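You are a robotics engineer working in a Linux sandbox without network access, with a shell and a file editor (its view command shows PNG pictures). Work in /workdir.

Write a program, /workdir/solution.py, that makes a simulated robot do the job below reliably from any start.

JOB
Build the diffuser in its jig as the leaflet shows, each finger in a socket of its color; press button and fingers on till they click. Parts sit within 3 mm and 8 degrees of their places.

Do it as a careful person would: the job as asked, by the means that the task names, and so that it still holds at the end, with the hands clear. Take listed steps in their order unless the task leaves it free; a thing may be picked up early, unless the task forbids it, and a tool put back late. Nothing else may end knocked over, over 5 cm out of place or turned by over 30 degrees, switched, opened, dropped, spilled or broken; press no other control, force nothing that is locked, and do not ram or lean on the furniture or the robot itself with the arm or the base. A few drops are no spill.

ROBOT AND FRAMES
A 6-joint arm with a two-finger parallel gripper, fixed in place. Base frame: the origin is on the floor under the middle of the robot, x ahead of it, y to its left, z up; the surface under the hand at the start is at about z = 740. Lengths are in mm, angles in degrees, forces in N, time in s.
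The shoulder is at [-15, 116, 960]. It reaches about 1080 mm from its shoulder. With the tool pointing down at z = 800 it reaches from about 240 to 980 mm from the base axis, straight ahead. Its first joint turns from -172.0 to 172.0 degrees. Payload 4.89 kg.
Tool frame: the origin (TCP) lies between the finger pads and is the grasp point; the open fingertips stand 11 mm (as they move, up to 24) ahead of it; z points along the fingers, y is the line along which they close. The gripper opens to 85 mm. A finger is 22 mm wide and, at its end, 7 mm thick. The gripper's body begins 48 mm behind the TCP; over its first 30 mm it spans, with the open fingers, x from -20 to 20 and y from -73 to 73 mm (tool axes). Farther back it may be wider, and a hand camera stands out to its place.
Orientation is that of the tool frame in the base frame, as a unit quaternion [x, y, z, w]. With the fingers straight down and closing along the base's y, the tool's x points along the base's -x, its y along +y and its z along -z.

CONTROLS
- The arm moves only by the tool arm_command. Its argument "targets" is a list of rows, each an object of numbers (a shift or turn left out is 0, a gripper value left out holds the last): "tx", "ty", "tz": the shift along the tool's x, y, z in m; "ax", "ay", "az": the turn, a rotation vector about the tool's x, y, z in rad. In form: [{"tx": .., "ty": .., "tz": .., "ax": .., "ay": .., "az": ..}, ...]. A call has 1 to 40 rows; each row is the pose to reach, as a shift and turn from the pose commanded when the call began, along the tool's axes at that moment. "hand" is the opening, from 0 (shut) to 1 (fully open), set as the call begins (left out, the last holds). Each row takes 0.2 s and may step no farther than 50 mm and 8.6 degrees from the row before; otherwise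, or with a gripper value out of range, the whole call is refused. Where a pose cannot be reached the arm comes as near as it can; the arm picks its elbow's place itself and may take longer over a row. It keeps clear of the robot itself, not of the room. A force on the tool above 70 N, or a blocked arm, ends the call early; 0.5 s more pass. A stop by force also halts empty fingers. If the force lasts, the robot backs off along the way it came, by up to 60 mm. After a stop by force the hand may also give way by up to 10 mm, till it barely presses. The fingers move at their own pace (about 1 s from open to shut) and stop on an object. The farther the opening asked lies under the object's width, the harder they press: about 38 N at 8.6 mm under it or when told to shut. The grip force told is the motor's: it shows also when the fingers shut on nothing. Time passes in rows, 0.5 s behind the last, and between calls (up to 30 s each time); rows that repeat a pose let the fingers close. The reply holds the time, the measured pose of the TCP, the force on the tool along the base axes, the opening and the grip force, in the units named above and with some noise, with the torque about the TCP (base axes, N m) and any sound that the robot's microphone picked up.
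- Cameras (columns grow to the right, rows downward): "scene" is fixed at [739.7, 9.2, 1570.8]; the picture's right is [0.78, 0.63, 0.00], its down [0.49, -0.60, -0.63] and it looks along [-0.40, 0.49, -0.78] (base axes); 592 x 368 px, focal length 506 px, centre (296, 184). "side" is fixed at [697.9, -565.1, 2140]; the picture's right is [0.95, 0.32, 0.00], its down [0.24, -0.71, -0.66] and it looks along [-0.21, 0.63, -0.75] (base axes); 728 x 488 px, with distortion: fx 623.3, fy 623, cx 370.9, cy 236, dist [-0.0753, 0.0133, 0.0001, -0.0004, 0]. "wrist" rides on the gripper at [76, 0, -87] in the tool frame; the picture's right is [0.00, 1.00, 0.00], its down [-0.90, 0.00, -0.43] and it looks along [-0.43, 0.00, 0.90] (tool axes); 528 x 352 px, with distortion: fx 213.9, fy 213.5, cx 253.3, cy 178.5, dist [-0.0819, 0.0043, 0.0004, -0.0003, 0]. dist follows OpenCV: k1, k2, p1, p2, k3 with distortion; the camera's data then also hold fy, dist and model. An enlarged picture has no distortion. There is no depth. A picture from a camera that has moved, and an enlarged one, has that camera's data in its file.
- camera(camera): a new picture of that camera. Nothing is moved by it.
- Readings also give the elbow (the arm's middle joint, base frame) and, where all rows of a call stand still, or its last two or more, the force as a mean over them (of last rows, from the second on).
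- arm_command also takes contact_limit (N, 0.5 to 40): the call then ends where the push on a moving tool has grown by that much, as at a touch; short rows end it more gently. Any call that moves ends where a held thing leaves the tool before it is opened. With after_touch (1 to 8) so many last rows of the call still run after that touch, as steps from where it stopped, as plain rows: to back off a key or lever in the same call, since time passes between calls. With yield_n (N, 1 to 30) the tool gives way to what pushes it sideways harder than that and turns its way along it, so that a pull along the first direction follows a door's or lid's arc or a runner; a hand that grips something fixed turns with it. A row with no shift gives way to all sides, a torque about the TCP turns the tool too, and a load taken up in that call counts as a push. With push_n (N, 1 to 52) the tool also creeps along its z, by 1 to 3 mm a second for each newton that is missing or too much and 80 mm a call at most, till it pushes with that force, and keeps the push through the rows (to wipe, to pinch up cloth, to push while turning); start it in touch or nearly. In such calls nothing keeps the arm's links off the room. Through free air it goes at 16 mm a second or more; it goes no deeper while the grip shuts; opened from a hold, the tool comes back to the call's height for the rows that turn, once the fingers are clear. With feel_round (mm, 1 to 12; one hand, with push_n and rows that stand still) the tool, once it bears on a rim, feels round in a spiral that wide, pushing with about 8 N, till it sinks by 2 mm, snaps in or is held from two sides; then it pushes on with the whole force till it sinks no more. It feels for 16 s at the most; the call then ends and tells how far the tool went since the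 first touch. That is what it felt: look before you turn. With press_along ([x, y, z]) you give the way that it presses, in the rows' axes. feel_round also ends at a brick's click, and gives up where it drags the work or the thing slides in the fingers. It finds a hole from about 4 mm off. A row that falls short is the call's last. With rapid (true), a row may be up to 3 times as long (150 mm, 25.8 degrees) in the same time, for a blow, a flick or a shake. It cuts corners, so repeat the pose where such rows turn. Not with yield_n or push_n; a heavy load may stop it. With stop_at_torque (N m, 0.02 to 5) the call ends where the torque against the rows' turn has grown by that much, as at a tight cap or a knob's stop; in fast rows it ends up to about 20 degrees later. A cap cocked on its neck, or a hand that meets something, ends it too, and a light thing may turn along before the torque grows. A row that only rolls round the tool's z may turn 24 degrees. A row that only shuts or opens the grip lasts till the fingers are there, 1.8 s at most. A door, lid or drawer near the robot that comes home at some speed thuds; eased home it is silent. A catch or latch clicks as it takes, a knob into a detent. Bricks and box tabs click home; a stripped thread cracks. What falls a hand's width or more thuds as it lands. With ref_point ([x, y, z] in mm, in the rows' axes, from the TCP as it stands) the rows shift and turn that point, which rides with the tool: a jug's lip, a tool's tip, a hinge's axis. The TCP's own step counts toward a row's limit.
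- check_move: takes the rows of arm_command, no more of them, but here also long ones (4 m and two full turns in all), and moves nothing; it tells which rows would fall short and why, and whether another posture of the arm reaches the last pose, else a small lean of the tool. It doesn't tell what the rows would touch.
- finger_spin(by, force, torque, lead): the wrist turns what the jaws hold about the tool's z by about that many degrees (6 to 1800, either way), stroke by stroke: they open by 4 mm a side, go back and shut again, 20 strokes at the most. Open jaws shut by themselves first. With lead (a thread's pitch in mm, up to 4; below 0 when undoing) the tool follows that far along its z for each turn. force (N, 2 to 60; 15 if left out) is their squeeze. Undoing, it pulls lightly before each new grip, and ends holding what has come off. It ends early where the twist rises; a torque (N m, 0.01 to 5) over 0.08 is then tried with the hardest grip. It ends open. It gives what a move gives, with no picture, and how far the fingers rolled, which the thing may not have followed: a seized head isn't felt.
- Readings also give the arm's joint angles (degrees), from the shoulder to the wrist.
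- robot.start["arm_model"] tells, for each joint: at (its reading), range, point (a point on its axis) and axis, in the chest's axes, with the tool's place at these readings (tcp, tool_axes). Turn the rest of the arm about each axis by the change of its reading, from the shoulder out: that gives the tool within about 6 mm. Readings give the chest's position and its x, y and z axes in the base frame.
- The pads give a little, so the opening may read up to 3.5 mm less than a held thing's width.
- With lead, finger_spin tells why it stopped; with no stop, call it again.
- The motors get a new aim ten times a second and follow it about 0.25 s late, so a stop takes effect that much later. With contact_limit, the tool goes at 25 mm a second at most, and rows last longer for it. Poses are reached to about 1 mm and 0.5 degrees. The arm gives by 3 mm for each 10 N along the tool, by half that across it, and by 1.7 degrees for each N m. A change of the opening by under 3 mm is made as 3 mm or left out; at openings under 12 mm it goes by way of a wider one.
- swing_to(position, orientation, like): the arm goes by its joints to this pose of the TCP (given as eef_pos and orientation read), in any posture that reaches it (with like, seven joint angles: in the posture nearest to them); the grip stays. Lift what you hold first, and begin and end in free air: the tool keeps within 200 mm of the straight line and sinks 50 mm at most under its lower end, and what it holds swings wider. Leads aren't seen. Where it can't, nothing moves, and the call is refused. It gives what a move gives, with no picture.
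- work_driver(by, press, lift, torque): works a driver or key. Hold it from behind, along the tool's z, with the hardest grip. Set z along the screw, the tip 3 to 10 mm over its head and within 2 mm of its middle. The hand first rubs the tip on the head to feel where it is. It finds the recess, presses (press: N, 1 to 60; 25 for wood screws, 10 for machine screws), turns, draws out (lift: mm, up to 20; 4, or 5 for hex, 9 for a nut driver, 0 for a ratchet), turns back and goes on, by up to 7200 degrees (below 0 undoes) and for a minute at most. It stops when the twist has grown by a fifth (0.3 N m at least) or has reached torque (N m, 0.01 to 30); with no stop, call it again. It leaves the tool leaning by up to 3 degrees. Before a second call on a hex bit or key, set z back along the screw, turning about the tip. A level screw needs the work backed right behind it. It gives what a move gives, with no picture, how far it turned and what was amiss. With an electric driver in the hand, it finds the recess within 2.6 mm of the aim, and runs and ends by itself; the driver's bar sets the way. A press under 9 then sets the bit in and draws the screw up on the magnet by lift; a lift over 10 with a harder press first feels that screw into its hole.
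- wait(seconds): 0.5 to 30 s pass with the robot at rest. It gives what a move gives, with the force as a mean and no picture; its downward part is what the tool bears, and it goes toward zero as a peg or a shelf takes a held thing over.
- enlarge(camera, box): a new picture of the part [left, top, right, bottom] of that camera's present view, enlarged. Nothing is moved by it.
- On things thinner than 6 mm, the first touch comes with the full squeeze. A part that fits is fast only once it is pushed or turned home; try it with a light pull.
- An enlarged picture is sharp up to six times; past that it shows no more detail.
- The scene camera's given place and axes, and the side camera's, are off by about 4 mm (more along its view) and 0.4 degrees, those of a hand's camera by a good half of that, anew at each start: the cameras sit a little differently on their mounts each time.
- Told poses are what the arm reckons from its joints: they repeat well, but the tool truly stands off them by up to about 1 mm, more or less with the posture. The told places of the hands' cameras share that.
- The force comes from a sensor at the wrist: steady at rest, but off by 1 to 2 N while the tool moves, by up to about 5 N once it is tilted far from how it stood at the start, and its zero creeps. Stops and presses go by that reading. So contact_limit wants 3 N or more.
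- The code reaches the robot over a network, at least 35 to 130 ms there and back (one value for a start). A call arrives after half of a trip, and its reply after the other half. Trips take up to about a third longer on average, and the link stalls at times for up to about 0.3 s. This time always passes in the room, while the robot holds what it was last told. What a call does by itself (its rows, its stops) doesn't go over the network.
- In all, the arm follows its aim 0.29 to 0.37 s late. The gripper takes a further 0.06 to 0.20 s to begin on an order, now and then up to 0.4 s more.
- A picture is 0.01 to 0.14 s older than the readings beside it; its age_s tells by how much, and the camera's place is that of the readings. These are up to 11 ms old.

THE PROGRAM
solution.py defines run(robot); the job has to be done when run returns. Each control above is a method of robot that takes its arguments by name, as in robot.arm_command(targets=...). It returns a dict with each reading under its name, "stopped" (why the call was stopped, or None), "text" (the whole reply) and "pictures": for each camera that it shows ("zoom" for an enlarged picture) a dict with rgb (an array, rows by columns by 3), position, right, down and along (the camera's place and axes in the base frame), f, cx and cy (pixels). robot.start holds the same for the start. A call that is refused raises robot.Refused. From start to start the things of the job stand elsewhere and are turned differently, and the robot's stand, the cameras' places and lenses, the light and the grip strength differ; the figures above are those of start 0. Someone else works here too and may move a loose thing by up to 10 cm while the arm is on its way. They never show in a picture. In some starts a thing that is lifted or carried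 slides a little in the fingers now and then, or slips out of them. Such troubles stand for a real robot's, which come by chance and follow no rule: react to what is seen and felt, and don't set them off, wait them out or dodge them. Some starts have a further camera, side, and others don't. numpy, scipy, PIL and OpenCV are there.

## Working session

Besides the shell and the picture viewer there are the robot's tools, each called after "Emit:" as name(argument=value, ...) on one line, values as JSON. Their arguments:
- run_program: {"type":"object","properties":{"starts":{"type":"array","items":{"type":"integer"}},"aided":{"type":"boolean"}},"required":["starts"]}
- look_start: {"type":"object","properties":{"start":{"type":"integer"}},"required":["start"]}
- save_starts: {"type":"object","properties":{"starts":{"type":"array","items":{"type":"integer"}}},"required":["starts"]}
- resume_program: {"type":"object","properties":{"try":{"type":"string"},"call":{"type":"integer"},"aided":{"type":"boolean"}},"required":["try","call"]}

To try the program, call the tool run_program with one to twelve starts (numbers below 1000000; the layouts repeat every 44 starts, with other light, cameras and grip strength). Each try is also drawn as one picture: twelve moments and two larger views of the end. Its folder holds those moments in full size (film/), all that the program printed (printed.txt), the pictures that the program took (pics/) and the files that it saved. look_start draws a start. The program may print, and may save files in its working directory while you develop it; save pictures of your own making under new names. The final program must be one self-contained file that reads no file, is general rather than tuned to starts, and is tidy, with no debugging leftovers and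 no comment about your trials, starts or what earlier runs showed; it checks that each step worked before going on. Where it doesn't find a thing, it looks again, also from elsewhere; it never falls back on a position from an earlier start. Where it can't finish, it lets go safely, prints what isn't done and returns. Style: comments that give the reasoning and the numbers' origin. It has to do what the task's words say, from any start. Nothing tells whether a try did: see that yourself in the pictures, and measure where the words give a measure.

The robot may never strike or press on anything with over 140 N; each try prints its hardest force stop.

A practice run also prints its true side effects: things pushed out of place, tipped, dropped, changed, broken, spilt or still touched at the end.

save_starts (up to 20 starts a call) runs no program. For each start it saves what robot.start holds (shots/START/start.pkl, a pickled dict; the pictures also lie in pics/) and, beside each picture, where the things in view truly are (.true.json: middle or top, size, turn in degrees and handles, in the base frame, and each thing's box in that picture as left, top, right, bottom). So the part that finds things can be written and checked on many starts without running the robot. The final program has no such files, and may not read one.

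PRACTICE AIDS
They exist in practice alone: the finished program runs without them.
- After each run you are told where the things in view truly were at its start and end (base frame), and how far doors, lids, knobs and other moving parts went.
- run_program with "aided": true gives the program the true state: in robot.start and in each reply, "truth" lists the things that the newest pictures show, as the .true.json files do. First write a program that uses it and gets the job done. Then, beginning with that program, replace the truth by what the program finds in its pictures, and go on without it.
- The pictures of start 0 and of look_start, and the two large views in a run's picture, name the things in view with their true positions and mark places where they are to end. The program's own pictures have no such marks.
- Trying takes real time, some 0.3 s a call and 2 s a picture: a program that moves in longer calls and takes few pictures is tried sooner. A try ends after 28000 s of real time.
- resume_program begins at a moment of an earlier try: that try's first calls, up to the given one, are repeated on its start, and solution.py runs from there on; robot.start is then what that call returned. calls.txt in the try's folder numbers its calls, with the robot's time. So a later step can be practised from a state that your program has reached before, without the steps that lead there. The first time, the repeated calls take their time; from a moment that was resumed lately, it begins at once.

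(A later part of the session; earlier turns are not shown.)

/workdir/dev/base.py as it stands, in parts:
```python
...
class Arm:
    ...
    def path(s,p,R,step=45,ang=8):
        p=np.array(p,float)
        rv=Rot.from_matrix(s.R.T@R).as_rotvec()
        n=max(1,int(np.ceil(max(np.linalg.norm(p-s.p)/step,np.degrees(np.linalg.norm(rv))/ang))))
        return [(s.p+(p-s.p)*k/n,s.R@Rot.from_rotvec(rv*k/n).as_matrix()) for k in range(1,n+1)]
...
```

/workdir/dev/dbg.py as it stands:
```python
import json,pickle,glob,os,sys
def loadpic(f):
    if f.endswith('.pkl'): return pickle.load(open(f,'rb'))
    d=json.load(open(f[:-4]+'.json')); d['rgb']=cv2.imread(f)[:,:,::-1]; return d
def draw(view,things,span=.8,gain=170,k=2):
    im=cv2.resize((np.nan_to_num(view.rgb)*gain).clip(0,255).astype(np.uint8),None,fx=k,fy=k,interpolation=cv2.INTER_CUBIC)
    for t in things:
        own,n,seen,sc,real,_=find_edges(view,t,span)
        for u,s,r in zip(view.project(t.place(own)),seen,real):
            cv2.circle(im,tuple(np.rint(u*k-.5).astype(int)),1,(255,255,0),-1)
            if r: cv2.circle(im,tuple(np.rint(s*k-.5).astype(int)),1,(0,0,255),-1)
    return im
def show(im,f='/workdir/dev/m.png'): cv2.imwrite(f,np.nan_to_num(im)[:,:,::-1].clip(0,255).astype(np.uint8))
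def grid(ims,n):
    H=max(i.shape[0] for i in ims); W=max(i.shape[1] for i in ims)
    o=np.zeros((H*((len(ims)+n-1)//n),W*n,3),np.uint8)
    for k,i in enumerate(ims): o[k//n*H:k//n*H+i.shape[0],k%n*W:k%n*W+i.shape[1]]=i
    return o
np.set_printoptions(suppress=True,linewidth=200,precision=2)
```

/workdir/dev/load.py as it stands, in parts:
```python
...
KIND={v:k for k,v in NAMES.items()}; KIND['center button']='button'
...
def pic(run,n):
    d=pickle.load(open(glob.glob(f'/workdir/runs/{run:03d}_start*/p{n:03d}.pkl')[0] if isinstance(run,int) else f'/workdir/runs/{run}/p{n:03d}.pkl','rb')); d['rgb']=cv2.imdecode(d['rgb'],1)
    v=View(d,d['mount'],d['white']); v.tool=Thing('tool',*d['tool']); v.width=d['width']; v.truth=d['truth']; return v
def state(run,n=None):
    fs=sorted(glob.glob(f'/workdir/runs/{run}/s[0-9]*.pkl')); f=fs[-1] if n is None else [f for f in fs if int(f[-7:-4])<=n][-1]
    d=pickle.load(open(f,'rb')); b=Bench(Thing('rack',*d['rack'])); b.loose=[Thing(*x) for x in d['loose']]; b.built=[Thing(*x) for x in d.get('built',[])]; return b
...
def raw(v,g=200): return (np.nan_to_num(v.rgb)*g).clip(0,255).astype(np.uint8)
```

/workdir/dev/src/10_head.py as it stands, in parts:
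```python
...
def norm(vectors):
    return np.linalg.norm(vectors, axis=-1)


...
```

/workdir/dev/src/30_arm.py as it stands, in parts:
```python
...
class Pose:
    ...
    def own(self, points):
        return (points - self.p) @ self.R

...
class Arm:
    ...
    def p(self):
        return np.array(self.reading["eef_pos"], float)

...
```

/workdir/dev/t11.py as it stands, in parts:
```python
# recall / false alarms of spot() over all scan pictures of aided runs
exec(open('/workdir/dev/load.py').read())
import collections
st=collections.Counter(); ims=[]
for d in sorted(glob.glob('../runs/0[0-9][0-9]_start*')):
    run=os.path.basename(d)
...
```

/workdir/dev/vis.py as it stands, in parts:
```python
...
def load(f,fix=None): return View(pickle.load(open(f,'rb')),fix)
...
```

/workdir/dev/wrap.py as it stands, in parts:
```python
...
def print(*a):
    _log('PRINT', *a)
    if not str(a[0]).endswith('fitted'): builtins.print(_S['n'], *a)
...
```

Emit:
run_program(starts=[2,3,4,5,6,8,11,16], aided=true)

```text
start 2: the program ran to its end; ended at 507 s after 320 calls; force stops 0; side effects: none; picture: runs/012_start2/film.png
truly, at the start (base frame, mm): air baffle middle [248.0, 675.0, 752.0], turned 59.0 degrees; face plate middle [371.0, 813.0, 751.0], turned -47.0 degrees; center button middle [580.0, 728.0, 749.0], turned -169.0 degrees; long finger middle [631.0, 687.0, 747.0], turned 65.0 degrees; long finger middle [371.0, 511.0, 747.0], turned -165.0 degrees; long finger middle [306.0, 545.0, 747.0], turned -82.0 degrees; short finger middle [395.0, 412.0, 747.0], turned -139.0 degrees; short finger middle [352.0, 617.0, 747.0], turned -2.0 degrees; short finger middle [512.0, 824.0, 747.0], turned 40.0 degrees; red gift box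 lid flap middle [450.0, 363.0, 741.0], turned to -0.0 degrees (shut 90.0, open 0.0); red gift box left lid wing middle [432.0, 229.0, 741.0], turned to 0.0 degrees (shut 90.0, open 0.0); red gift box lid middle [510.0, 303.0, 741.0], turned to -0.0 degrees (shut 90.0, open 0.0); red gift box right lid wing middle [584.0, 382.0, 741.0], turned to 0.0 degrees (shut 90.0, open 0.0); red gift box left back ear middle [491.0, 153.0, 741.0], turned to 0.0 degrees (shut 90.0, open 0.0); red gift box back wall middle [574.0, 239.0, 741.0], turned to -0.0 degrees (shut 90.0, open 0.0)
truly, at the end (base frame, mm): air baffle middle [456.0, 697.0, 809.0], turned 79.0 degrees; face plate middle [456.0, 697.0, 830.0], turned -40.0 degrees; center button middle [455.0, 697.0, 850.0], turned -159.0 degrees; long finger middle [510.0, 502.0, 766.0], turned 1.0 degrees; long finger middle [430.0, 666.0, 842.0], turned -52.0 degrees; long finger middle [482.0, 514.0, 759.0], turned 72.0 degrees; short finger middle [395.0, 412.0, 747.0], turned -139.0 degrees; short finger middle [352.0, 617.0, 747.0], turned -2.0 degrees; short finger middle [512.0, 824.0, 747.0], turned 40.0 degrees; diffuser bowl middle [455.0, 697.0, 796.0], turned -41.0 degrees; red gift box lid flap middle [450.0, 363.0, 741.0], turned to -0.0 degrees (shut 90.0, open 0.0); lamp lens middle [179.0, 793.0, 753.0], turned -45.0 degrees; medium roller middle [229.0, 844.0, 771.0], turned -45.0 degrees; red gift box lid middle [510.0, 303.0, 741.0], turned to -0.0 degrees (shut 90.0, open 0.0); red gift box right lid wing middle [584.0, 382.0, 741.0], turned to 0.0 degrees (shut 90.0, open 0.0); red gift box left lid wing middle [432.0, 229.0, 741.0], turned to 0.0 degrees (shut 90.0, open 0.0)
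truly, parts that move: red gift box lid flap turns from 90 (shut) to 0 (open) degrees: -0 at the start, -0 to -0 on the way, -0 at the end; red gift box left lid wing turns from 90 (shut) to 0 (open) degrees: 0 at the start, 0 to 0 on the way, 0 at the end; red gift box lid turns from 90 (shut) to 0 (open) degrees: -0 at the start, -0 to -0 on the way, -0 at the end; red gift box right lid wing turns from 90 (shut) to 0 (open) degrees: 0 at the start, 0 to 0 on the way, 0 at the end; red gift box left back ear turns from 90 (shut) to 0 (open) degrees: 0 at the start, 0 to 0 on the way, 0 at the end; red gift box back wall turns from 90 (shut) to 0 (open) degrees: -0 at the start, -0 to -0 on the way, -0 at the end; red gift box right back ear turns from 90 (shut) to 0 (open) degrees: 0 at the start, 0 to 0 on the way, 0 at the end
34 trying again: the air baffle is no longer where it was
115 trying again: the arm did not get where it was sent
206 trying again: the long finger did not go in
277 trying again: the hand touched something on its way to the long finger
284 trying again: the hand touched something on its way to the long finger
291 trying again: the hand touched something on its way to the long finger
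298 trying again: the hand touched something on its way to the long finger
305 trying again: the hand touched something on its way to the long finger
312 trying again: the hand touched something on its way to the long finger
319 trying again: the hand touched something on its way to the long finger
319 Stopped: a step failed eight times. Not fitted: long finger, long finger, short finger, short finger, short finger.

start 3: the program ran to its end; ended at 761 s after 478 calls; force stops 0; side effects: none; picture: runs/012_start3/film.png
truly, at the start (base frame, mm): air baffle middle [216.0, 449.0, 752.0], turned -164.0 degrees; face plate middle [358.0, 697.0, 751.0], turned -139.0 degrees; center button middle [317.0, 474.0, 749.0], turned 8.0 degrees; long finger middle [540.0, 330.0, 747.0], turned 176.0 degrees; long finger middle [394.0, 470.0, 747.0], turned 150.0 degrees; long finger middle [412.0, 362.0, 747.0], turned -175.0 degrees; short finger middle [480.0, 354.0, 747.0], turned -42.0 degrees; short finger middle [326.0, 602.0, 747.0], turned -46.0 degrees; short finger middle [323.0, 549.0, 747.0], turned 108.0 degrees; diffuser bowl middle [456.0, 555.0, 796.0], turned -45.0 degrees; medium roller middle [229.0, 703.0, 771.0], turned -45.0 degrees; lamp lens middle [179.0, 652.0, 753.0], turned -45.0 degrees; large roller middle [280.0, 753.0, 771.0], turned -45.0 degrees; small roller middle [186.0, 746.0, 771.0], turned -45.0 degrees; heat dial middle [135.0, 695.0, 748.0], turned -5.0 degrees; large roller middle [237.0, 797.0, 771.0], turned -45.0 degrees
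truly, at the end (base frame, mm): air baffle middle [456.0, 555.0, 809.0], turned -177.0 degrees; face plate middle [456.0, 555.0, 830.0], turned -159.0 degrees; center button middle [455.0, 555.0, 850.0], turned 6.0 degrees; long finger middle [430.0, 524.0, 842.0], turned -65.0 degrees; long finger middle [442.0, 593.0, 842.0], turned -89.0 degrees; long finger middle [495.0, 549.0, 842.0], turned -48.0 degrees; short finger middle [470.0, 518.0, 836.0], turned 157.0 degrees; short finger middle [428.0, 488.0, 747.0], turned 4.0 degrees; short finger middle [481.0, 586.0, 836.0], turned -104.0 degrees; diffuser bowl middle [455.0, 555.0, 796.0], turned -41.0 degrees; red gift box lid flap middle [450.0, 222.0, 741.0], turned to -0.0 degrees (shut 90.0, open 0.0); lamp lens middle [179.0, 652.0, 753.0], turned -45.0 degrees; medium roller middle [229.0, 703.0, 771.0], turned -45.0 degrees; red gift box lid middle [510.0, 162.0, 741.0], turned to -0.0 degrees (shut 90.0, open 0.0); red gift box right lid wing middle [584.0, 240.0, 741.0], turned to 0.0 degrees (shut 90.0, open 0.0); heat dial middle [135.0, 695.0, 748.0], turned -5.0 degrees
truly, parts that move: red gift box right lid wing turns from 90 (shut) to 0 (open) degrees: 0 at the start, 0 to 0 on the way, 0 at the end; red gift box lid flap turns from 90 (shut) to 0 (open) degrees: -0 at the start, -0 to -0 on the way, -0 at the end; red gift box right back ear turns from 90 (shut) to 0 (open) degrees: 0 at the start, 0 to 0 on the way, 0 at the end; red gift box lid turns from 90 (shut) to 0 (open) degrees: -0 at the start, -0 to -0 on the way, -0 at the end; red gift box back wall turns from 90 (shut) to 0 (open) degrees: -0 at the start, -0 to -0 on the way, -0 at the end; red gift box left lid wing turns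 from 90 (shut) to 0 (open) degrees: 0 at the start, 0 to 0 on the way, 0 at the end
270 trying again: the short finger is no longer where it was
299 trying again: the short finger slipped out of the hand
380 trying again: the short finger slipped out of the hand
456 trying again: there is no room to take the short finger
459 trying again: there is no room to take the short finger
462 trying again: there is no room to take the short finger
465 trying again: there is no room to take the short finger
468 trying again: there is no room to take the short finger
471 trying again: there is no room to take the short finger
474 trying again: there is no room to take the short finger
477 trying again: there is no room to take the short finger
477 Stopped: a step failed eight times. Not fitted: short finger.

start 4: the program ran to its end; ended at 390 s after 261 calls; force stops 0; side effects: none; picture: runs/012_start4/film.png
truly, at the start (base frame, mm): air baffle middle [400.0, 658.0, 752.0], turned -54.0 degrees; face plate middle [474.0, 777.0, 751.0], turned -47.0 degrees; center button middle [341.0, 533.0, 749.0], turned 83.0 degrees; long finger middle [476.0, 439.0, 747.0], turned -135.0 degrees; long finger middle [510.0, 383.0, 747.0], turned -74.0 degrees; long finger middle [340.0, 614.0, 747.0], turned -77.0 degrees; short finger middle [672.0, 571.0, 747.0], turned 133.0 degrees; short finger middle [661.0, 637.0, 747.0], turned 94.0 degrees; short finger middle [353.0, 472.0, 747.0], turned -112.0 degrees
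truly, at the end (base frame, mm): air baffle middle [527.0, 626.0, 809.0], turned -31.0 degrees; face plate middle [527.0, 626.0, 830.0], turned -42.0 degrees; center button middle [527.0, 626.0, 850.0], turned 71.0 degrees; long finger middle [559.0, 452.0, 759.0], turned 70.0 degrees; long finger middle [580.0, 431.0, 766.0], turned 58.0 degrees; long finger middle [500.0, 596.0, 842.0], turned 157.0 degrees; short finger middle [672.0, 571.0, 747.0], turned 133.0 degrees; short finger middle [661.0, 637.0, 747.0], turned 94.0 degrees; short finger middle [353.0, 472.0, 747.0], turned -112.0 degrees; diffuser bowl middle [527.0, 626.0, 796.0], turned -43.0 degrees; red gift box lid flap middle [520.0, 293.0, 741.0], turned to -0.0 degrees (shut 90.0, open 0.0); lamp lens middle [249.0, 722.0, 753.0], turned -45.0 degrees; medium roller middle [300.0, 773.0, 771.0], turned -45.0 degrees; red gift box lid middle [581.0, 232.0, 741.0], turned to -0.0 degrees (shut 90.0, open 0.0); red gift box right lid wing middle [655.0, 311.0, 741.0], turned to 0.0 degrees (shut 90.0, open 0.0); red gift box left lid wing middle [502.0, 158.0, 741.0], turned to 0.0 degrees (shut 90.0, open 0.0)
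truly, parts that move: red gift box right lid wing turns from 90 (shut) to 0 (open) degrees: 0 at the start, 0 to 0 on the way, 0 at the end; red gift box lid flap turns from 90 (shut) to 0 (open) degrees: -0 at the start, -0 to -0 on the way, -0 at the end; red gift box lid turns from 90 (shut) to 0 (open) degrees: -0 at the start, -0 to -0 on the way, -0 at the end; red gift box right back ear turns from 90 (shut) to 0 (open) degrees: 0 at the start, 0 to 0 on the way, 0 at the end; red gift box back wall turns from 90 (shut) to 0 (open) degrees: -0 at the start, -0 to -0 on the way, -0 at the end; red gift box left lid wing turns from 90 (shut) to 0 (open) degrees: 0 at the start, 0 to 0 on the way, 0 at the end
119 trying again: the long finger slipped out of the hand
211 trying again: the hand touched something on its way to the long finger
218 trying again: the hand touched something on its way to the long finger
225 trying again: the hand touched something on its way to the long finger
232 trying again: the hand touched something on its way to the long finger
239 trying again: the hand touched something on its way to the long finger
246 trying again: the hand touched something on its way to the long finger
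253 trying again: the hand touched something on its way to the long finger
260 trying again: the hand touched something on its way to the long finger
260 Stopped: a step failed eight times. Not fitted: long finger, long finger, short finger, short finger, short finger.

start 5: the program ran to its end; ended at 311 s after 194 calls; force stops 0; side effects: none; picture: runs/012_start5/film.png
truly, at the start (base frame, mm): air baffle middle [268.0, 533.0, 752.0], turned -170.0 degrees; face plate middle [358.0, 838.0, 751.0], turned -48.0 degrees; center button middle [266.0, 777.0, 749.0], turned -34.0 degrees; long finger middle [394.0, 399.0, 747.0], turned -80.0 degrees; long finger middle [325.0, 467.0, 747.0], turned -74.0 degrees; long finger middle [312.0, 629.0, 747.0], turned 88.0 degrees; short finger middle [479.0, 762.0, 747.0], turned 19.0 degrees; short finger middle [591.0, 451.0, 747.0], turned 118.0 degrees; short finger middle [537.0, 673.0, 747.0], turned -12.0 degrees; lamp lens middle [143.0, 758.0, 753.0], turned -45.0 degrees; diffuser bowl middle [421.0, 661.0, 796.0], turned -45.0 degrees; medium roller middle [194.0, 809.0, 771.0], turned -45.0 degrees; heat dial middle [99.0, 802.0, 748.0], turned -5.0 degrees; small roller middle [150.0, 852.0, 771.0], turned -45.0 degrees; large roller middle [245.0, 859.0, 771.0], turned -45.0 degrees; small roller middle [56.0, 845.0, 771.0], turned -45.0 degrees
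truly, at the end (base frame, mm): air baffle middle [420.0, 661.0, 809.0], turned -177.0 degrees; face plate middle [419.0, 661.0, 830.0], turned -44.0 degrees; center button middle [420.0, 661.0, 850.0], turned -93.0 degrees; long finger middle [392.0, 633.0, 842.0], turned 32.0 degrees; long finger middle [458.0, 652.0, 842.0], turned 126.0 degrees; long finger middle [266.0, 511.0, 747.0], turned 137.0 degrees; short finger middle [479.0, 762.0, 747.0], turned 19.0 degrees; short finger middle [591.0, 451.0, 747.0], turned 118.0 degrees; short finger middle [537.0, 673.0, 747.0], turned -12.0 degrees; diffuser bowl middle [420.0, 661.0, 796.0], turned -45.0 degrees; red gift box lid flap middle [414.0, 328.0, 741.0], turned to -0.0 degrees (shut 90.0, open 0.0); lamp lens middle [143.0, 758.0, 753.0], turned -45.0 degrees; medium roller middle [194.0, 809.0, 771.0], turned -45.0 degrees; red gift box lid middle [475.0, 268.0, 741.0], turned to -0.0 degrees (shut 90.0, open 0.0); red gift box right lid wing middle [549.0, 346.0, 741.0], turned to 0.0 degrees (shut 90.0, open 0.0); heat dial middle [99.0, 802.0, 748.0], turned -5.0 degrees
truly, parts that move: red gift box right lid wing turns from 90 (shut) to 0 (open) degrees: 0 at the start, 0 to 0 on the way, 0 at the end; red gift box lid flap turns from 90 (shut) to 0 (open) degrees: -0 at the start, -0 to -0 on the way, -0 at the end; red gift box lid turns from 90 (shut) to 0 (open) degrees: -0 at the start, -0 to -0 on the way, -0 at the end; red gift box back wall turns from 90 (shut) to 0 (open) degrees: -0 at the start, -0 to -0 on the way, -0 at the end; red gift box left lid wing turns from 90 (shut) to 0 (open) degrees: 0 at the start, 0 to 0 on the way, 0 at the end; red gift box right back ear turns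 from 90 (shut) to 0 (open) degrees: 0 at the start, 0 to 0 on the way, 0 at the end; red gift box right side turns from 90 (shut) to 0 (open) degrees: -0 at the start, -0 to -0 on the way, -0 at the end; red gift box left back ear turns from 90 (shut) to 0 (open) degrees: 0 at the start, 0 to 0 on the way, 0 at the end
193 Stopped: no long finger was found. Not fitted: long finger, short finger, short finger, short finger.

start 6: the program ran to its end; ended at 610 s after 387 calls; force stops 0; side effects: none; picture: runs/012_start6/film.png
truly, at the start (base frame, mm): air baffle middle [295.0, 468.0, 752.0], turned 71.0 degrees; face plate middle [318.0, 784.0, 751.0], turned -38.0 degrees; center button middle [354.0, 500.0, 749.0], turned 52.0 degrees; long finger middle [256.0, 694.0, 747.0], turned 162.0 degrees; long finger middle [447.0, 729.0, 747.0], turned -87.0 degrees; long finger middle [254.0, 611.0, 747.0], turned -108.0 degrees; short finger middle [232.0, 499.0, 747.0], turned 78.0 degrees; short finger middle [557.0, 589.0, 747.0], turned -152.0 degrees; short finger middle [257.0, 389.0, 747.0], turned -152.0 degrees; diffuser bowl middle [385.0, 626.0, 796.0], turned -45.0 degrees; red gift box lid flap middle [379.0, 293.0, 741.0], turned to -0.0 degrees (shut 90.0, open 0.0); medium roller middle [159.0, 773.0, 771.0], turned -45.0 degrees; lamp lens middle [108.0, 722.0, 753.0], turned -45.0 degrees
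truly, at the end (base frame, mm): air baffle middle [385.0, 626.0, 809.0], turned 78.0 degrees; face plate middle [385.0, 626.0, 830.0], turned -40.0 degrees; center button middle [385.0, 626.0, 850.0], turned 60.0 degrees; long finger middle [359.0, 596.0, 842.0], turned 67.0 degrees; long finger middle [371.0, 664.0, 842.0], turned 161.0 degrees; long finger middle [424.0, 619.0, 842.0], turned 6.0 degrees; short finger middle [411.0, 657.0, 836.0], turned -107.0 degrees; short finger middle [437.0, 570.0, 756.0], turned -52.0 degrees; short finger middle [398.0, 589.0, 836.0], turned 100.0 degrees; diffuser bowl middle [385.0, 626.0, 796.0], turned -39.0 degrees; red gift box lid flap middle [379.0, 293.0, 741.0], turned to -0.0 degrees (shut 90.0, open 0.0); lamp lens middle [108.0, 722.0, 753.0], turned -45.0 degrees; medium roller middle [159.0, 773.0, 771.0], turned -45.0 degrees; red gift box lid middle [439.0, 232.0, 741.0], turned to -0.0 degrees (shut 90.0, open 0.0); red gift box right lid wing middle [514.0, 311.0, 741.0], turned to 0.0 degrees (shut 90.0, open 0.0); heat dial middle [64.0, 766.0, 748.0], turned -5.0 degrees
truly, parts that move: red gift box lid flap turns from 90 (shut) to 0 (open) degrees: -0 at the start, -0 to -0 on the way, -0 at the end; red gift box right lid wing turns from 90 (shut) to 0 (open) degrees: 0 at the start, 0 to 0 on the way, 0 at the end; red gift box lid turns from 90 (shut) to 0 (open) degrees: -0 at the start, -0 to -0 on the way, -0 at the end; red gift box right back ear turns from 90 (shut) to 0 (open) degrees: 0 at the start, 0 to 0 on the way, 0 at the end; red gift box back wall turns from 90 (shut) to 0 (open) degrees: -0 at the start, -0 to -0 on the way, -0 at the end; red gift box left lid wing turns from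 90 (shut) to 0 (open) degrees: 0 at the start, 0 to 0 on the way, 0 at the end; red gift box left back ear turns from 90 (shut) to 0 (open) degrees: 0 at the start, 0 to 0 on the way, 0 at the end; red gift box right side turns from 90 (shut) to 0 (open) degrees: -0 at the start, -0 to -0 on the way, -0 at the end
335 trying again: there is no room to fit the short finger
356 trying again: the short finger slipped out of the hand
386 Stopped: no short finger was found. Not fitted: short finger.

start 8: the program ran to its end; ended at 627 s after 388 calls; force stops 0; side effects: none; picture: runs/012_start8/film.png
truly, at the start (base frame, mm): air baffle middle [378.0, 513.0, 752.0], turned 51.0 degrees; face plate middle [488.0, 740.0, 751.0], turned -40.0 degrees; center button middle [745.0, 435.0, 749.0], turned 159.0 degrees; long finger middle [564.0, 673.0, 747.0], turned 70.0 degrees; long finger middle [675.0, 586.0, 747.0], turned -148.0 degrees; long finger middle [398.0, 368.0, 747.0], turned -141.0 degrees; short finger middle [374.0, 242.0, 747.0], turned 178.0 degrees; short finger middle [465.0, 367.0, 747.0], turned 137.0 degrees; short finger middle [445.0, 608.0, 747.0], turned 143.0 degrees; red gift box right side middle [671.0, 154.0, 741.0], turned to -0.0 degrees (shut 90.0, open 0.0); red gift box middle [618.0, 46.0, 741.0], turned 64.0 degrees; red gift box right back ear middle [588.0, 195.0, 741.0], turned to 0.0 degrees (shut 90.0, open 0.0); red gift box back wall middle [532.0, 89.0, 741.0], turned to -0.0 degrees (shut 90.0, open 0.0); red gift box right front ear middle [754.0, 113.0, 741.0], turned to -0.0 degrees (shut 90.0, open 0.0); red gift box front wall middle [703.0, 4.0, 741.0], turned to -0.0 degrees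 (shut 90.0, open 0.0); red gift box wall top middle [732.0, -10.0, 741.0], turned to -0.0 degrees (shut 90.0, open 0.0)
truly, at the end (base frame, mm): air baffle middle [528.0, 556.0, 809.0], turned 49.0 degrees; face plate middle [527.0, 555.0, 830.0], turned -39.0 degrees; center button middle [527.0, 556.0, 850.0], turned -175.0 degrees; long finger middle [502.0, 524.0, 842.0], turned -8.0 degrees; long finger middle [513.0, 593.0, 842.0], turned 76.0 degrees; long finger middle [567.0, 549.0, 842.0], turned -4.0 degrees; short finger middle [374.0, 242.0, 747.0], turned 178.0 degrees; short finger middle [578.0, 360.0, 760.0], turned 98.0 degrees; short finger middle [445.0, 608.0, 747.0], turned 143.0 degrees; diffuser bowl middle [527.0, 556.0, 796.0], turned -37.0 degrees; red gift box right lid wing middle [497.0, 227.0, 741.0], turned to 0.0 degrees (shut 90.0, open 0.0); red gift box lid flap middle [376.0, 167.0, 741.0], turned to 0.0 degrees (shut 90.0, open 0.0); lamp lens middle [249.0, 652.0, 753.0], turned -45.0 degrees; red gift box lid middle [452.0, 129.0, 741.0], turned to -0.0 degrees (shut 90.0, open 0.0); medium roller middle [300.0, 703.0, 771.0], turned -45.0 degrees; red gift box right back ear middle [588.0, 195.0, 741.0], turned to 0.0 degrees (shut 90.0, open 0.0)
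truly, parts that move: red gift box right side turns from 90 (shut) to 0 (open) degrees: -0 at the start, -0 to -0 on the way, -0 at the end; red gift box right back ear turns from 90 (shut) to 0 (open) degrees: 0 at the start, 0 to 0 on the way, 0 at the end; red gift box back wall turns from 90 (shut) to 0 (open) degrees: -0 at the start, -0 to -0 on the way, -0 at the end; red gift box right front ear turns from 90 (shut) to 0 (open) degrees: -0 at the start, -0 to -0 on the way, -0 at the end; red gift box front wall turns from 90 (shut) to 0 (open) degrees: -0 at the start, -0 to -0 on the way, -0 at the end; red gift box wall top turns from 90 (shut) to 0 (open) degrees: -0 at the start, -0 to -0 on the way, -0 at the end; red gift box right lid wing turns from 90 (shut) to 0 (open) degrees: 0 at the start, 0 to 0 on the way, 0 at the end; red gift box lid turns from 90 (shut) to 0 (open) degrees: -0 at the start, -0 to -0 on the way, -0 at the end
277 trying again: the short finger did not go in
278 trying again: the short finger slipped out of the hand
279 trying again: the arm did not get where it was sent
290 trying again: there is no room to fit the short finger
307 trying again: there is no room to fit the short finger
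331 trying again: there is no room to fit the short finger
348 trying again: there is no room to fit the short finger
370 trying again: there is no room to fit the short finger
370 Stopped: a step failed eight times. Not fitted: short finger, short finger, short finger.

start 11: the program ran to its end; ended at 624 s after 379 calls; force stops 0; side effects: none; picture: runs/012_start11/film.png
truly, at the start (base frame, mm): air baffle middle [170.0, 630.0, 752.0], turned 11.0 degrees; face plate middle [324.0, 840.0, 751.0], turned -41.0 degrees; center button middle [574.0, 557.0, 749.0], turned -122.0 degrees; long finger middle [286.0, 631.0, 747.0], turned -100.0 degrees; long finger middle [338.0, 651.0, 747.0], turned -92.0 degrees; long finger middle [560.0, 692.0, 747.0], turned 163.0 degrees; short finger middle [638.0, 629.0, 747.0], turned 6.0 degrees; short finger middle [487.0, 816.0, 747.0], turned 142.0 degrees; short finger middle [235.0, 740.0, 747.0], turned 21.0 degrees; lamp lens middle [143.0, 828.0, 753.0], turned -45.0 degrees; heat dial middle [99.0, 872.0, 748.0], turned -5.0 degrees; medium roller middle [194.0, 879.0, 771.0], turned -45.0 degrees; small roller middle [56.0, 916.0, 771.0], turned -45.0 degrees; small roller middle [150.0, 923.0, 771.0], turned -45.0 degrees; diffuser bowl middle [421.0, 732.0, 796.0], turned -45.0 degrees; large roller middle [245.0, 930.0, 771.0], turned -45.0 degrees
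truly, at the end (base frame, mm): air baffle middle [421.0, 732.0, 809.0], turned -5.0 degrees; face plate middle [422.0, 732.0, 830.0], turned -42.0 degrees; center button middle [421.0, 732.0, 850.0], turned -103.0 degrees; long finger middle [395.0, 702.0, 842.0], turned 163.0 degrees; long finger middle [461.0, 723.0, 842.0], turned 32.0 degrees; long finger middle [410.0, 770.0, 842.0], turned 99.0 degrees; short finger middle [434.0, 693.0, 836.0], turned -50.0 degrees; short finger middle [449.0, 761.0, 836.0], turned 80.0 degrees; short finger middle [383.0, 740.0, 836.0], turned 167.0 degrees; diffuser bowl middle [421.0, 732.0, 796.0], turned -42.0 degrees; red gift box lid flap middle [414.0, 399.0, 741.0], turned to -0.0 degrees (shut 90.0, open 0.0); lamp lens middle [143.0, 828.0, 753.0], turned -45.0 degrees; medium roller middle [194.0, 879.0, 771.0], turned -45.0 degrees; red gift box lid middle [475.0, 338.0, 741.0], turned to -0.0 degrees (shut 90.0, open 0.0); red gift box right lid wing middle [549.0, 417.0, 741.0], turned to 0.0 degrees (shut 90.0, open 0.0); red gift box left lid wing middle [396.0, 264.0, 741.0], turned to 0.0 degrees (shut 90.0, open 0.0)
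truly, parts that move: red gift box right lid wing turns from 90 (shut) to 0 (open) degrees: 0 at the start, 0 to 0 on the way, 0 at the end; red gift box lid flap turns from 90 (shut) to 0 (open) degrees: -0 at the start, -0 to -0 on the way, -0 at the end; red gift box right back ear turns from 90 (shut) to 0 (open) degrees: 0 at the start, 0 to 0 on the way, 0 at the end; red gift box lid turns from 90 (shut) to 0 (open) degrees: -0 at the start, -0 to -0 on the way, -0 at the end; red gift box back wall turns from 90 (shut) to 0 (open) degrees: -0 at the start, -0 to -0 on the way, -0 at the end; red gift box left lid wing turns from 90 (shut) to 0 (open) degrees: 0 at the start, 0 to 0 on the way, 0 at the end

start 16: the program ran to its end; ended at 602 s after 379 calls; force stops 0; side effects: none; picture: runs/012_start16/film.png
truly, at the start (base frame, mm): air baffle middle [312.0, 535.0, 752.0], turned -144.0 degrees; face plate middle [425.0, 727.0, 751.0], turned -43.0 degrees; center button middle [303.0, 609.0, 749.0], turned -155.0 degrees; long finger middle [257.0, 582.0, 747.0], turned 111.0 degrees; long finger middle [484.0, 351.0, 747.0], turned 176.0 degrees; long finger middle [599.0, 639.0, 747.0], turned -152.0 degrees; short finger middle [548.0, 696.0, 747.0], turned -29.0 degrees; short finger middle [412.0, 540.0, 747.0], turned 45.0 degrees; short finger middle [624.0, 605.0, 747.0], turned -143.0 degrees; red gift box middle [676.0, 66.0, 741.0], turned 45.0 degrees; red gift box left side middle [592.0, -19.0, 741.0], turned to -0.0 degrees (shut 90.0, open 0.0); red gift box back wall middle [609.0, 133.0, 741.0], turned to -0.0 degrees (shut 90.0, open 0.0); red gift box left back ear middle [526.0, 47.0, 741.0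], turned to 0.0 degrees (shut 90.0, open 0.0); red gift box front wall middle [744.0, -1.0, 741.0], turned to -0.0 degrees (shut 90.0, open 0.0); red gift box left front ear middle [657.0, -84.0, 741.0], turned to -0.0 degrees (shut 90.0, open 0.0); red gift box lid middle [545.0, 197.0, 741.0], turned to -0.0 degrees (shut 90.0, open 0.0)
truly, at the end (base frame, mm): air baffle middle [492.0, 590.0, 809.0], turned -157.0 degrees; face plate middle [492.0, 590.0, 830.0], turned -46.0 degrees; center button middle [492.0, 590.0, 850.0], turned -172.0 degrees; long finger middle [483.0, 629.0, 842.0], turned 134.0 degrees; long finger middle [463.0, 562.0, 842.0], turned 7.0 degrees; long finger middle [531.0, 579.0, 842.0], turned -113.0 degrees; short finger middle [454.0, 601.0, 836.0], turned 18.0 degrees; short finger middle [502.0, 551.0, 836.0], turned -135.0 degrees; short finger middle [521.0, 617.0, 836.0], turned -119.0 degrees; diffuser bowl middle [492.0, 590.0, 796.0], turned -47.0 degrees; red gift box lid flap middle [485.0, 257.0, 741.0], turned to -0.0 degrees (shut 90.0, open 0.0); lamp lens middle [214.0, 687.0, 753.0], turned -45.0 degrees; medium roller middle [265.0, 738.0, 771.0], turned -45.0 degrees; red gift box lid middle [545.0, 197.0, 741.0], turned to -0.0 degrees (shut 90.0, open 0.0); red gift box right lid wing middle [620.0, 276.0, 741.0], turned to 0.0 degrees (shut 90.0, open 0.0); red gift box left lid wing middle [467.0, 123.0, 741.0], turned to 0.0 degrees (shut 90.0, open 0.0)
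truly, parts that move: red gift box left side turns from 90 (shut) to 0 (open) degrees: -0 at the start, -0 to -0 on the way, -0 at the end; red gift box back wall turns from 90 (shut) to 0 (open) degrees: -0 at the start, -0 to -0 on the way, -0 at the end; red gift box left back ear turns from 90 (shut) to 0 (open) degrees: 0 at the start, 0 to 0 on the way, 0 at the end; red gift box front wall turns from 90 (shut) to 0 (open) degrees: -0 at the start, -0 to -0 on the way, -0 at the end; red gift box left front ear turns from 90 (shut) to 0 (open) degrees: -0 at the start, -0 to -0 on the way, -0 at the end; red gift box lid turns from 90 (shut) to 0 (open) degrees: -0 at the start, -0 to -0 on the way, -0 at the end; red gift box right lid wing turns from 90 (shut) to 0 (open) degrees: 0 at the start, 0 to 0 on the way, 0 at the end; red gift box lid flap turns from 90 (shut) to 0 (open) degrees: -0 at the start, -0 to -0 on the way, -0 at the end
```

```bash
cd /workdir/dev; cat > drops.py <<'E'
exec(open('/workdir/dev/load.py').read())
import re
for d in sorted(glob.glob('../runs/0[0-9][0-9]_start*')):
    run=os.path.basename(d)
    if int(run[:3])<int(sys.argv[1]): continue
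    L=open(d+'/log.txt').read().splitlines(); b=state(run)
    for k,l in enumerate(L):
        if 'slipped out' in l and 'PRINT' in l:
            n=int(l[1:4]); j=max(i for i in range(k) if '] pick <' in L[i]); st=[x for x in L[j:k] if re.search(r'\] (stand_in_rack|plug_in|set_aside|push_in)',x)]
            last=[x for x in L[j:k] if '    . ' in x][-1]; p=np.array(eval(re.search(r'\} (\[.*?\])',last).group(1)))
            kind=L[j].split('<')[1].split()[0]; pk=np.array(re.search(r'\[([^\]]*)\]',L[j].split('<')[1]).group(1).split(),float)
            print(run,n,kind,'picked',b.station.own(pk).round(),st[-1][12:27] if st else '','hand',b.station.own(p).round(),last[last.index(' w '):][:60])
            ps=sorted(int(f[-7:-4]) for f in glob.glob(d+'/p[0-9]*.pkl'))
            before=[t['centre'] for m in ps if m<n for t in pic(run,m).truth] if 0 else []
            seen={}
            for m in [m for m in ps if m>n][:3]:
                for t in pic(run,m).truth:
                    if KIND.get(t['name'])==kind and norm(np.array(t['centre'])[:2]-p[:2])<130: seen[tuple(b.station.own(np.array(t['centre'])).round())]=t['tilt']
            print('     ->',{tuple(map(int,k)):v for k,v in seen.items()})
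E
python3 drops.py 11; for s in 2 3 4 5 6 8 11 16; do echo -n "$s: "; grep "track <plate" ../runs/012_start$s/log.txt | grep " 8[12][0-9]\.[0-9 ]*\]" | awk '{printf "%s ", $NF}'; echo; done
```

```text
011_start0 243 teal picked [ 175. -101.   12.]  plug_in 1 hand [ 85. -49. 150.]  w 0.0 30.3 ['heard: thud', 'stopped in row 9: the held thin
     -> {(137, -80, 28): 0, (72, -164, 7): 90}
012_start3 299 teal picked [124. -99.  12.]  plug_in 1 hand [ 76. -64. 141.]  w 0.0 21.5 ['stopped in row 7: the held thing left the tool
     -> {(162, -127, 7): 90, (50, -48, 7): 90}
012_start3 380 teal picked [ 174. -100.   12.]  plug_in 3 hand [ 65.  -7. 167.]  w 0.0 21.3 ['heard: thud', 'stopped in row 9: the held thin
     -> {(38, -19, 96): 0, (49, -49, 7): 90, (71, -49, 7): 90}
012_start4 119 pink picked [ 127. -100.   12.]  plug_in 0 hand [114. -84. 128.]  w 0.0 25.3 ['stopped in row 4: the held thing left the tool
     -> {(95, -168, 7): 95, (89, -101, 11): 109}
012_start6 356 teal picked [175. -99.  12.]  plug_in 5 hand [ 40.  27. 193.]  w 0.0 18.0 ['heard: thud', 'stopped in row 8: the held thin
     -> {(-3, 39, 96): 0, (77, -4, 16): 0, (36, -18, 96): 0}
012_start8 278 teal picked [ 174. -100.   12.]  stand_in_rack hand [ 177. -100.   61.]  w 0.0 19.8 ['stopped in row 18: the held thing left the too
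     -> {(177, -98, 21): 0}
2: -44.0 -44.0 -44.0 -44.0 -43.0 -43.0 
3: -165.0 -165.0 -166.0 -166.0 -167.0 -167.0 -165.0 -165.0 -164.0 -164.0 -163.0 -163.0 -159.0 
4: -45.0 -45.0 -45.0 -45.0 -42.0 
5: -45.0 -45.0 -45.0 -45.0 -46.0 -46.0 -44.0 
6: -45.0 -45.0 -45.0 -45.0 -46.0 -46.0 -43.0 -43.0 -43.0 -43.0 -43.0 -43.0 -40.0 -40.0 
8: -45.0 -45.0 -44.0 -44.0 -46.0 -46.0 -44.0 -44.0 -41.0 -41.0 -39.0 -39.0 -39.0 -39.0 -39.0 
11: -45.0 -45.0 -45.0 -45.0 -42.0 -42.0 -41.0 -41.0 -42.0 -42.0 -41.0 -41.0 -42.0 -42.0 -42.0 
16: -45.0 -45.0 -45.0 -45.0 -44.0 -44.0 -45.0 -45.0 -46.0 -46.0 -45.0 -45.0 -47.0 -47.0 -46.0 
```

```bash
cd /workdir/dev; ./lg 012_start2 112 116; echo ...; ./lg 012_start2 168 215 170| grep -v "'hand': 0.[23]"; echo ...;  ./lg 012_start2 255 277 170
```

```text
[113 178.7] . {'hand': 0.0} [509.2, 501.2, 777.4] F [-3.1, 1.7, 3.4] w 14.0 25.5 []
[114 182.3] plug_in 0
[115 185.3] PRINT trying again: the arm did not get where it was sent
[115 185.3] stand_in_rack
...
[168 267.2] track <pink [509.2 499.52 752.32] ax[-0. -0. 1.] x0 m1.00> d [-0.2 0. -0. ] dax [-0. -0.] true-own [-0.2 1.5 -0.1] tilt 0 yaw 78.0
[169 267.2] . {'contact_limit': 5.0} [508.1, 499.3, 779.7] F [-0.8, -0.8, 1.3] w 25.6 0.2 []
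[171 271.3] . {'hand': 0.0} [508.9, 500.1, 779.6] F [-2.7, 0.4, 0.6] w 14.0 25.9 []
[172 274.8] plug_in 2
[174 277.6] track <bowl [456.6 695.31 740.78] ax[-0. -0. 1.] x-45 m0.93> d [-0.6 0.3 0.1] dax [-0. -0.] true-own [ 0.5 1.7 -0.8] tilt 0 yaw -45.0
[174 277.6] track <plate [457.06 694.84 820.1 ] ax[-0. -0. 1.] x-133 m1.00> d [-0.1 -0.3 0.3] dax [0. 0.] true-own [-0.1 1.2 -1.1] tilt 0 yaw -43.0
[176 280.2] track <pink [496.51 685.85 850.17] ax[-0.03 0.01 1. ] x-13 m0.33> d [ 0.4 -0. 0.1] dax [-0.04 -0. ] true-own [ 1.9 -1. 0. ] tilt 2 yaw 23.0
[176 280.2] track <pink [496.51 685.81 851.17] ax[ 0.02 -0. 1. ] x-13 m0.33> d [ 0.4 -0. 1. ] dax [ 0.01 -0. ] true-own [ 1.2 -0.8 -1. ] tilt 2 yaw 23.0
[177 282.0] push_in P([495.98 685.66 855.39] 167 0.2) True
[178 282.0] . {'contact_limit': 9.0} [496.7, 686.0, 862.4] F [-0.3, -0.7, 2.0] w 13.6 26.3 ['stopped in row 5']
[179 283.5] . {'contact_limit': 26.0} [496.5, 685.9, 851.9] F [-0.7, -1.4, 4.2] w 13.6 25.5 ['stopped in row 19']
[181 290.8] push_in P([494.03 686.12 855.39] 167 0.2) True
[182 290.8] . {'contact_limit': 9.0} [494.2, 686.6, 852.4] F [-1.2, -0.3, 1.4] w 13.6 26.1 ['stopped in row 8']
[183 293.1] . {'contact_limit': 26.0} [494.6, 686.5, 852.0] F [0.2, -1.2, 5.1] w 13.6 25.8 ['stopped in row 12']
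[185 299.0] push_in P([497.92 685.2 855.39] 167 0.2) True
[186 299.0] . {'contact_limit': 9.0} [498.6, 685.6, 852.6] F [-0.2, -0.6, 3.5] w 13.6 25.2 ['stopped in row 8']
[187 301.3] . {'contact_limit': 26.0} [498.7, 685.3, 851.6] F [0.0, -0.6, 4.2] w 13.6 26.3 ['stopped in row 12']
[189 307.2] push_in P([495.52 683.71 855.39] 167 0.2) True
[190 307.2] . {'contact_limit': 9.0} [496.2, 683.4, 852.6] F [-0.6, -0.9, 2.1] w 13.6 25.8 ['stopped in row 8']
[191 309.5] . {'contact_limit': 26.0} [496.4, 684.0, 851.7] F [0.6, 0.0, 4.6] w 13.6 25.9 ['stopped in row 12']
[193 315.5] push_in P([496.44 687.6 855.39] 167 0.2) True
[194 315.5] . {'contact_limit': 9.0} [497.2, 687.9, 852.4] F [-0.4, 0.3, 1.7] w 13.6 25.4 ['stopped in row 8']
[195 317.8] . {'contact_limit': 26.0} [497.2, 688.0, 851.7] F [-0.2, -0.9, 4.2] w 13.6 26.0 ['stopped in row 12']
[197 323.9] push_in P([492.08 686.57 855.39] 167 0.2) True
[198 323.9] . {'contact_limit': 9.0} [493.0, 686.5, 852.3] F [-0.8, -0.8, 2.0] w 13.6 26.1 ['stopped in row 8']
[199 326.3] . {'contact_limit': 26.0} [493.7, 687.5, 851.7] F [0.6, -1.2, 4.8] w 13.6 25.5 ['stopped in row 12']
[202 333.6] push_in P([499.87 684.74 855.39] 167 0.2) True
[203 333.6] . {'contact_limit': 9.0} [500.4, 684.8, 852.4] F [-0.7, -0.7, 1.3] w 13.6 25.4 ['stopped in row 8']
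[204 336.0] . {'contact_limit': 26.0} [501.2, 685.4, 851.8] F [0.3, -1.0, 3.8] w 13.6 26.1 ['stopped in row 12']
[206 342.1] PRINT trying again: the long finger did not go in
[206 342.1] stand_in_rack
[208 346.3] track <pink [509.18 499.88 773.24] ax[ 0.03 -0. 1. ] x-13 m0.21> d [ 0. -0. 0.2] dax [ 0.02 -0. ] true-own [ 1.5 -0.8 10. ] tilt 1 yaw 22.0
[208 346.3] track <pink [509.48 499.8 774.8 ] ax[ 0.05 -0.01 1. ] x-13 m0.22> d [ 0.3 -0. 1.8] dax [ 0.05 -0. ] true-own [ 0.8 -0.6 8.4] tilt 1 yaw 22.0
[210 348.0] . {'contact_limit': 9.0} [509.5, 499.7, 777.3] F [-0.2, -0.8, 1.9] w 13.6 26.0 []
[210 350.2] let_go 45
[212 353.1] fit_finger 2
[214 355.0] loose [('teal', -50, 129), ('pink', 133, 117), ('teal', -18, -130), ('teal', 159, -244)]
...
[257 423.2] . {'contact_limit': 9.0} [530.8, 503.9, 779.6] F [1.0, -0.2, 0.9] w 14.0 25.8 ['stopped in row 6']
[263 431.1] . {'contact_limit': 9.0} [529.9, 501.8, 779.6] F [1.3, -0.2, -0.6] w 14.0 26.1 ['stopped in row 6']
[267 436.7] . {'contact_limit': 9.0} [528.8, 505.7, 775.7] F [1.0, -0.3, 1.3] w 14.0 25.5 ['stopped in row 7']
[267 438.9] let_go 45
[268 438.9] . {'hand': 0.27} [528.8, 505.7, 775.7] F [0.5, -0.7, 0.1] w 22.8 0.0 []
[271 444.9] loose [('teal', -50, 129), ('teal', 159, -244), ('teal', -17, -130), ('pink', 176, -100)]
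[272 444.9] track <pink [509.94 499.51 752.32] ax[-0. 0. 1.] x-0 m0.91> d [ 0.3 -0.6 -0. ] dax [-0. 0.] true-own [ 0.1 2.5 -0.1] tilt 0 yaw 1.0
[272 444.9] pick <pink [509.94 499.51 752.32] ax[-0. 0. 1.] x-0 m0.91> G(P([509.94 499.51 779.4 ] 220 0.0) 14 25)
[273 444.9] . {'hand': 0.29} [548.3, 506.5, 900.0] F [-0.8, -0.1, 1.1] w 25.6 0.1 []
[275 449.2] track <pink [509.67 499.74 752.31] ax[-0. 0. 1.] x0 m0.94> d [-0.3 0.2 -0. ] dax [-0. -0.] true-own [ 0.3 2.3 -0.1] tilt 0 yaw 1.0
[276 449.2] . {'contact_limit': 5.0} [509.9, 499.8, 790.1] F [-0.7, -0.5, 2.2] w 25.6 0.0 ['stopped in row 10']
[277 453.6] PRINT trying again: the hand touched something on its way to the long finger
[277 453.6] fit_finger 2
```

```bash
cd /workdir/dev; sed -n '113,117p' ../runs/012_start2/calls.txt | cut -c1-260; ./lg 012_start2 104 114 170; echo; ./lg 012_start2 238 256 170; python3 - <<'E'
exec(open('/workdir/dev/load.py').read())
ims=[cv2.resize(raw(pic('012_start2',n)),None,fx=.9,fy=.9) for n in (174,176,208,214,272)]
ims.append(cv2.resize(raw(pic('012_start8',[int(f[-7:-4]) for f in sorted(glob.glob('../runs/012_start8/p[0-9]*.pkl')) if int(f[-7:-4])<277][-1])),None,fx=.9,fy=.9))
show(grid(ims,3))
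E
```

```text
113 180.1 s arm_command
114 182.3 s arm_command
115 185.3 s arm_command
116 188.9 s arm_command
117 189.0 s enlarge
[104 166.4] loose [('teal', -50, 129), ('pink', 133, 117), ('pink', 1, -212), ('teal', -18, -130), ('pink', 176, -100), ('teal', 159, -244)]
[105 166.4] track <pink [509.96 500.19 752.32] ax[-0. 0. 1.] x-0 m1.00> d [0.3 0.1 0. ] dax [-0. 0.] true-own [-1. 1.8 -0.1] tilt 0 yaw -52.0
[105 166.4] pick <pink [509.96 500.19 752.32] ax[-0. 0. 1.] x-0 m1.00> G(P([509.96 500.19 779.4 ] 220 0.0) 14 25)
[106 166.4] . {'hand': 0.29} [534.1, 469.7, 897.7] F [-0.7, 0.8, 0.1] w 25.6 0.1 []
[108 172.3] track <pink [510.13 500.3 752.31] ax[-0. -0. 1.] x-0 m1.00> d [ 0.2 0.1 -0. ] dax [-0. -0.] true-own [-1.1 1.7 -0.1] tilt 0 yaw -52.0
[109 172.3] . {'contact_limit': 5.0} [509.9, 499.3, 777.0] F [-0.9, -0.4, 1.8] w 25.6 0.0 []
[113 178.7] . {'hand': 0.0} [509.2, 501.2, 777.4] F [-3.1, 1.7, 3.4] w 14.0 25.5 []
[114 182.3] plug_in 0

[238 395.6] track <pink [509.43 499.62 771.71] ax[-0.01 -0. 1. ] x10 m0.40> d [ 0.4 -0.5 -0.7] dax [-0.02 -0. ] true-own [0.7 0.4 1.5] tilt 1 yaw 5.0
[238 395.6] track <pink [509.29 499.67 771.72] ax[-0.01 -0. 1. ] x10 m0.31> d [ 0.2 -0.4 -0.7] dax [-0.01 -0. ] true-own [0.8 0.4 1.5] tilt 1 yaw 5.0
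[243 400.8] . {'contact_limit': 9.0} [529.6, 502.8, 779.8] F [0.7, -0.1, 0.8] w 14.0 25.8 ['stopped in row 6']
[245 404.3] . {'contact_limit': 9.0} [534.1, 516.3, 779.5] F [0.6, 0.0, 0.7] w 14.0 25.5 ['stopped in row 10']
[247 408.8] . {'contact_limit': 9.0} [529.9, 503.4, 779.5] F [0.5, -0.2, 0.8] w 14.0 25.7 ['stopped in row 11']
[253 417.6] . {'contact_limit': 9.0} [527.2, 502.9, 779.6] F [0.4, -1.1, 0.6] w 14.0 25.8 ['stopped in row 6']
```

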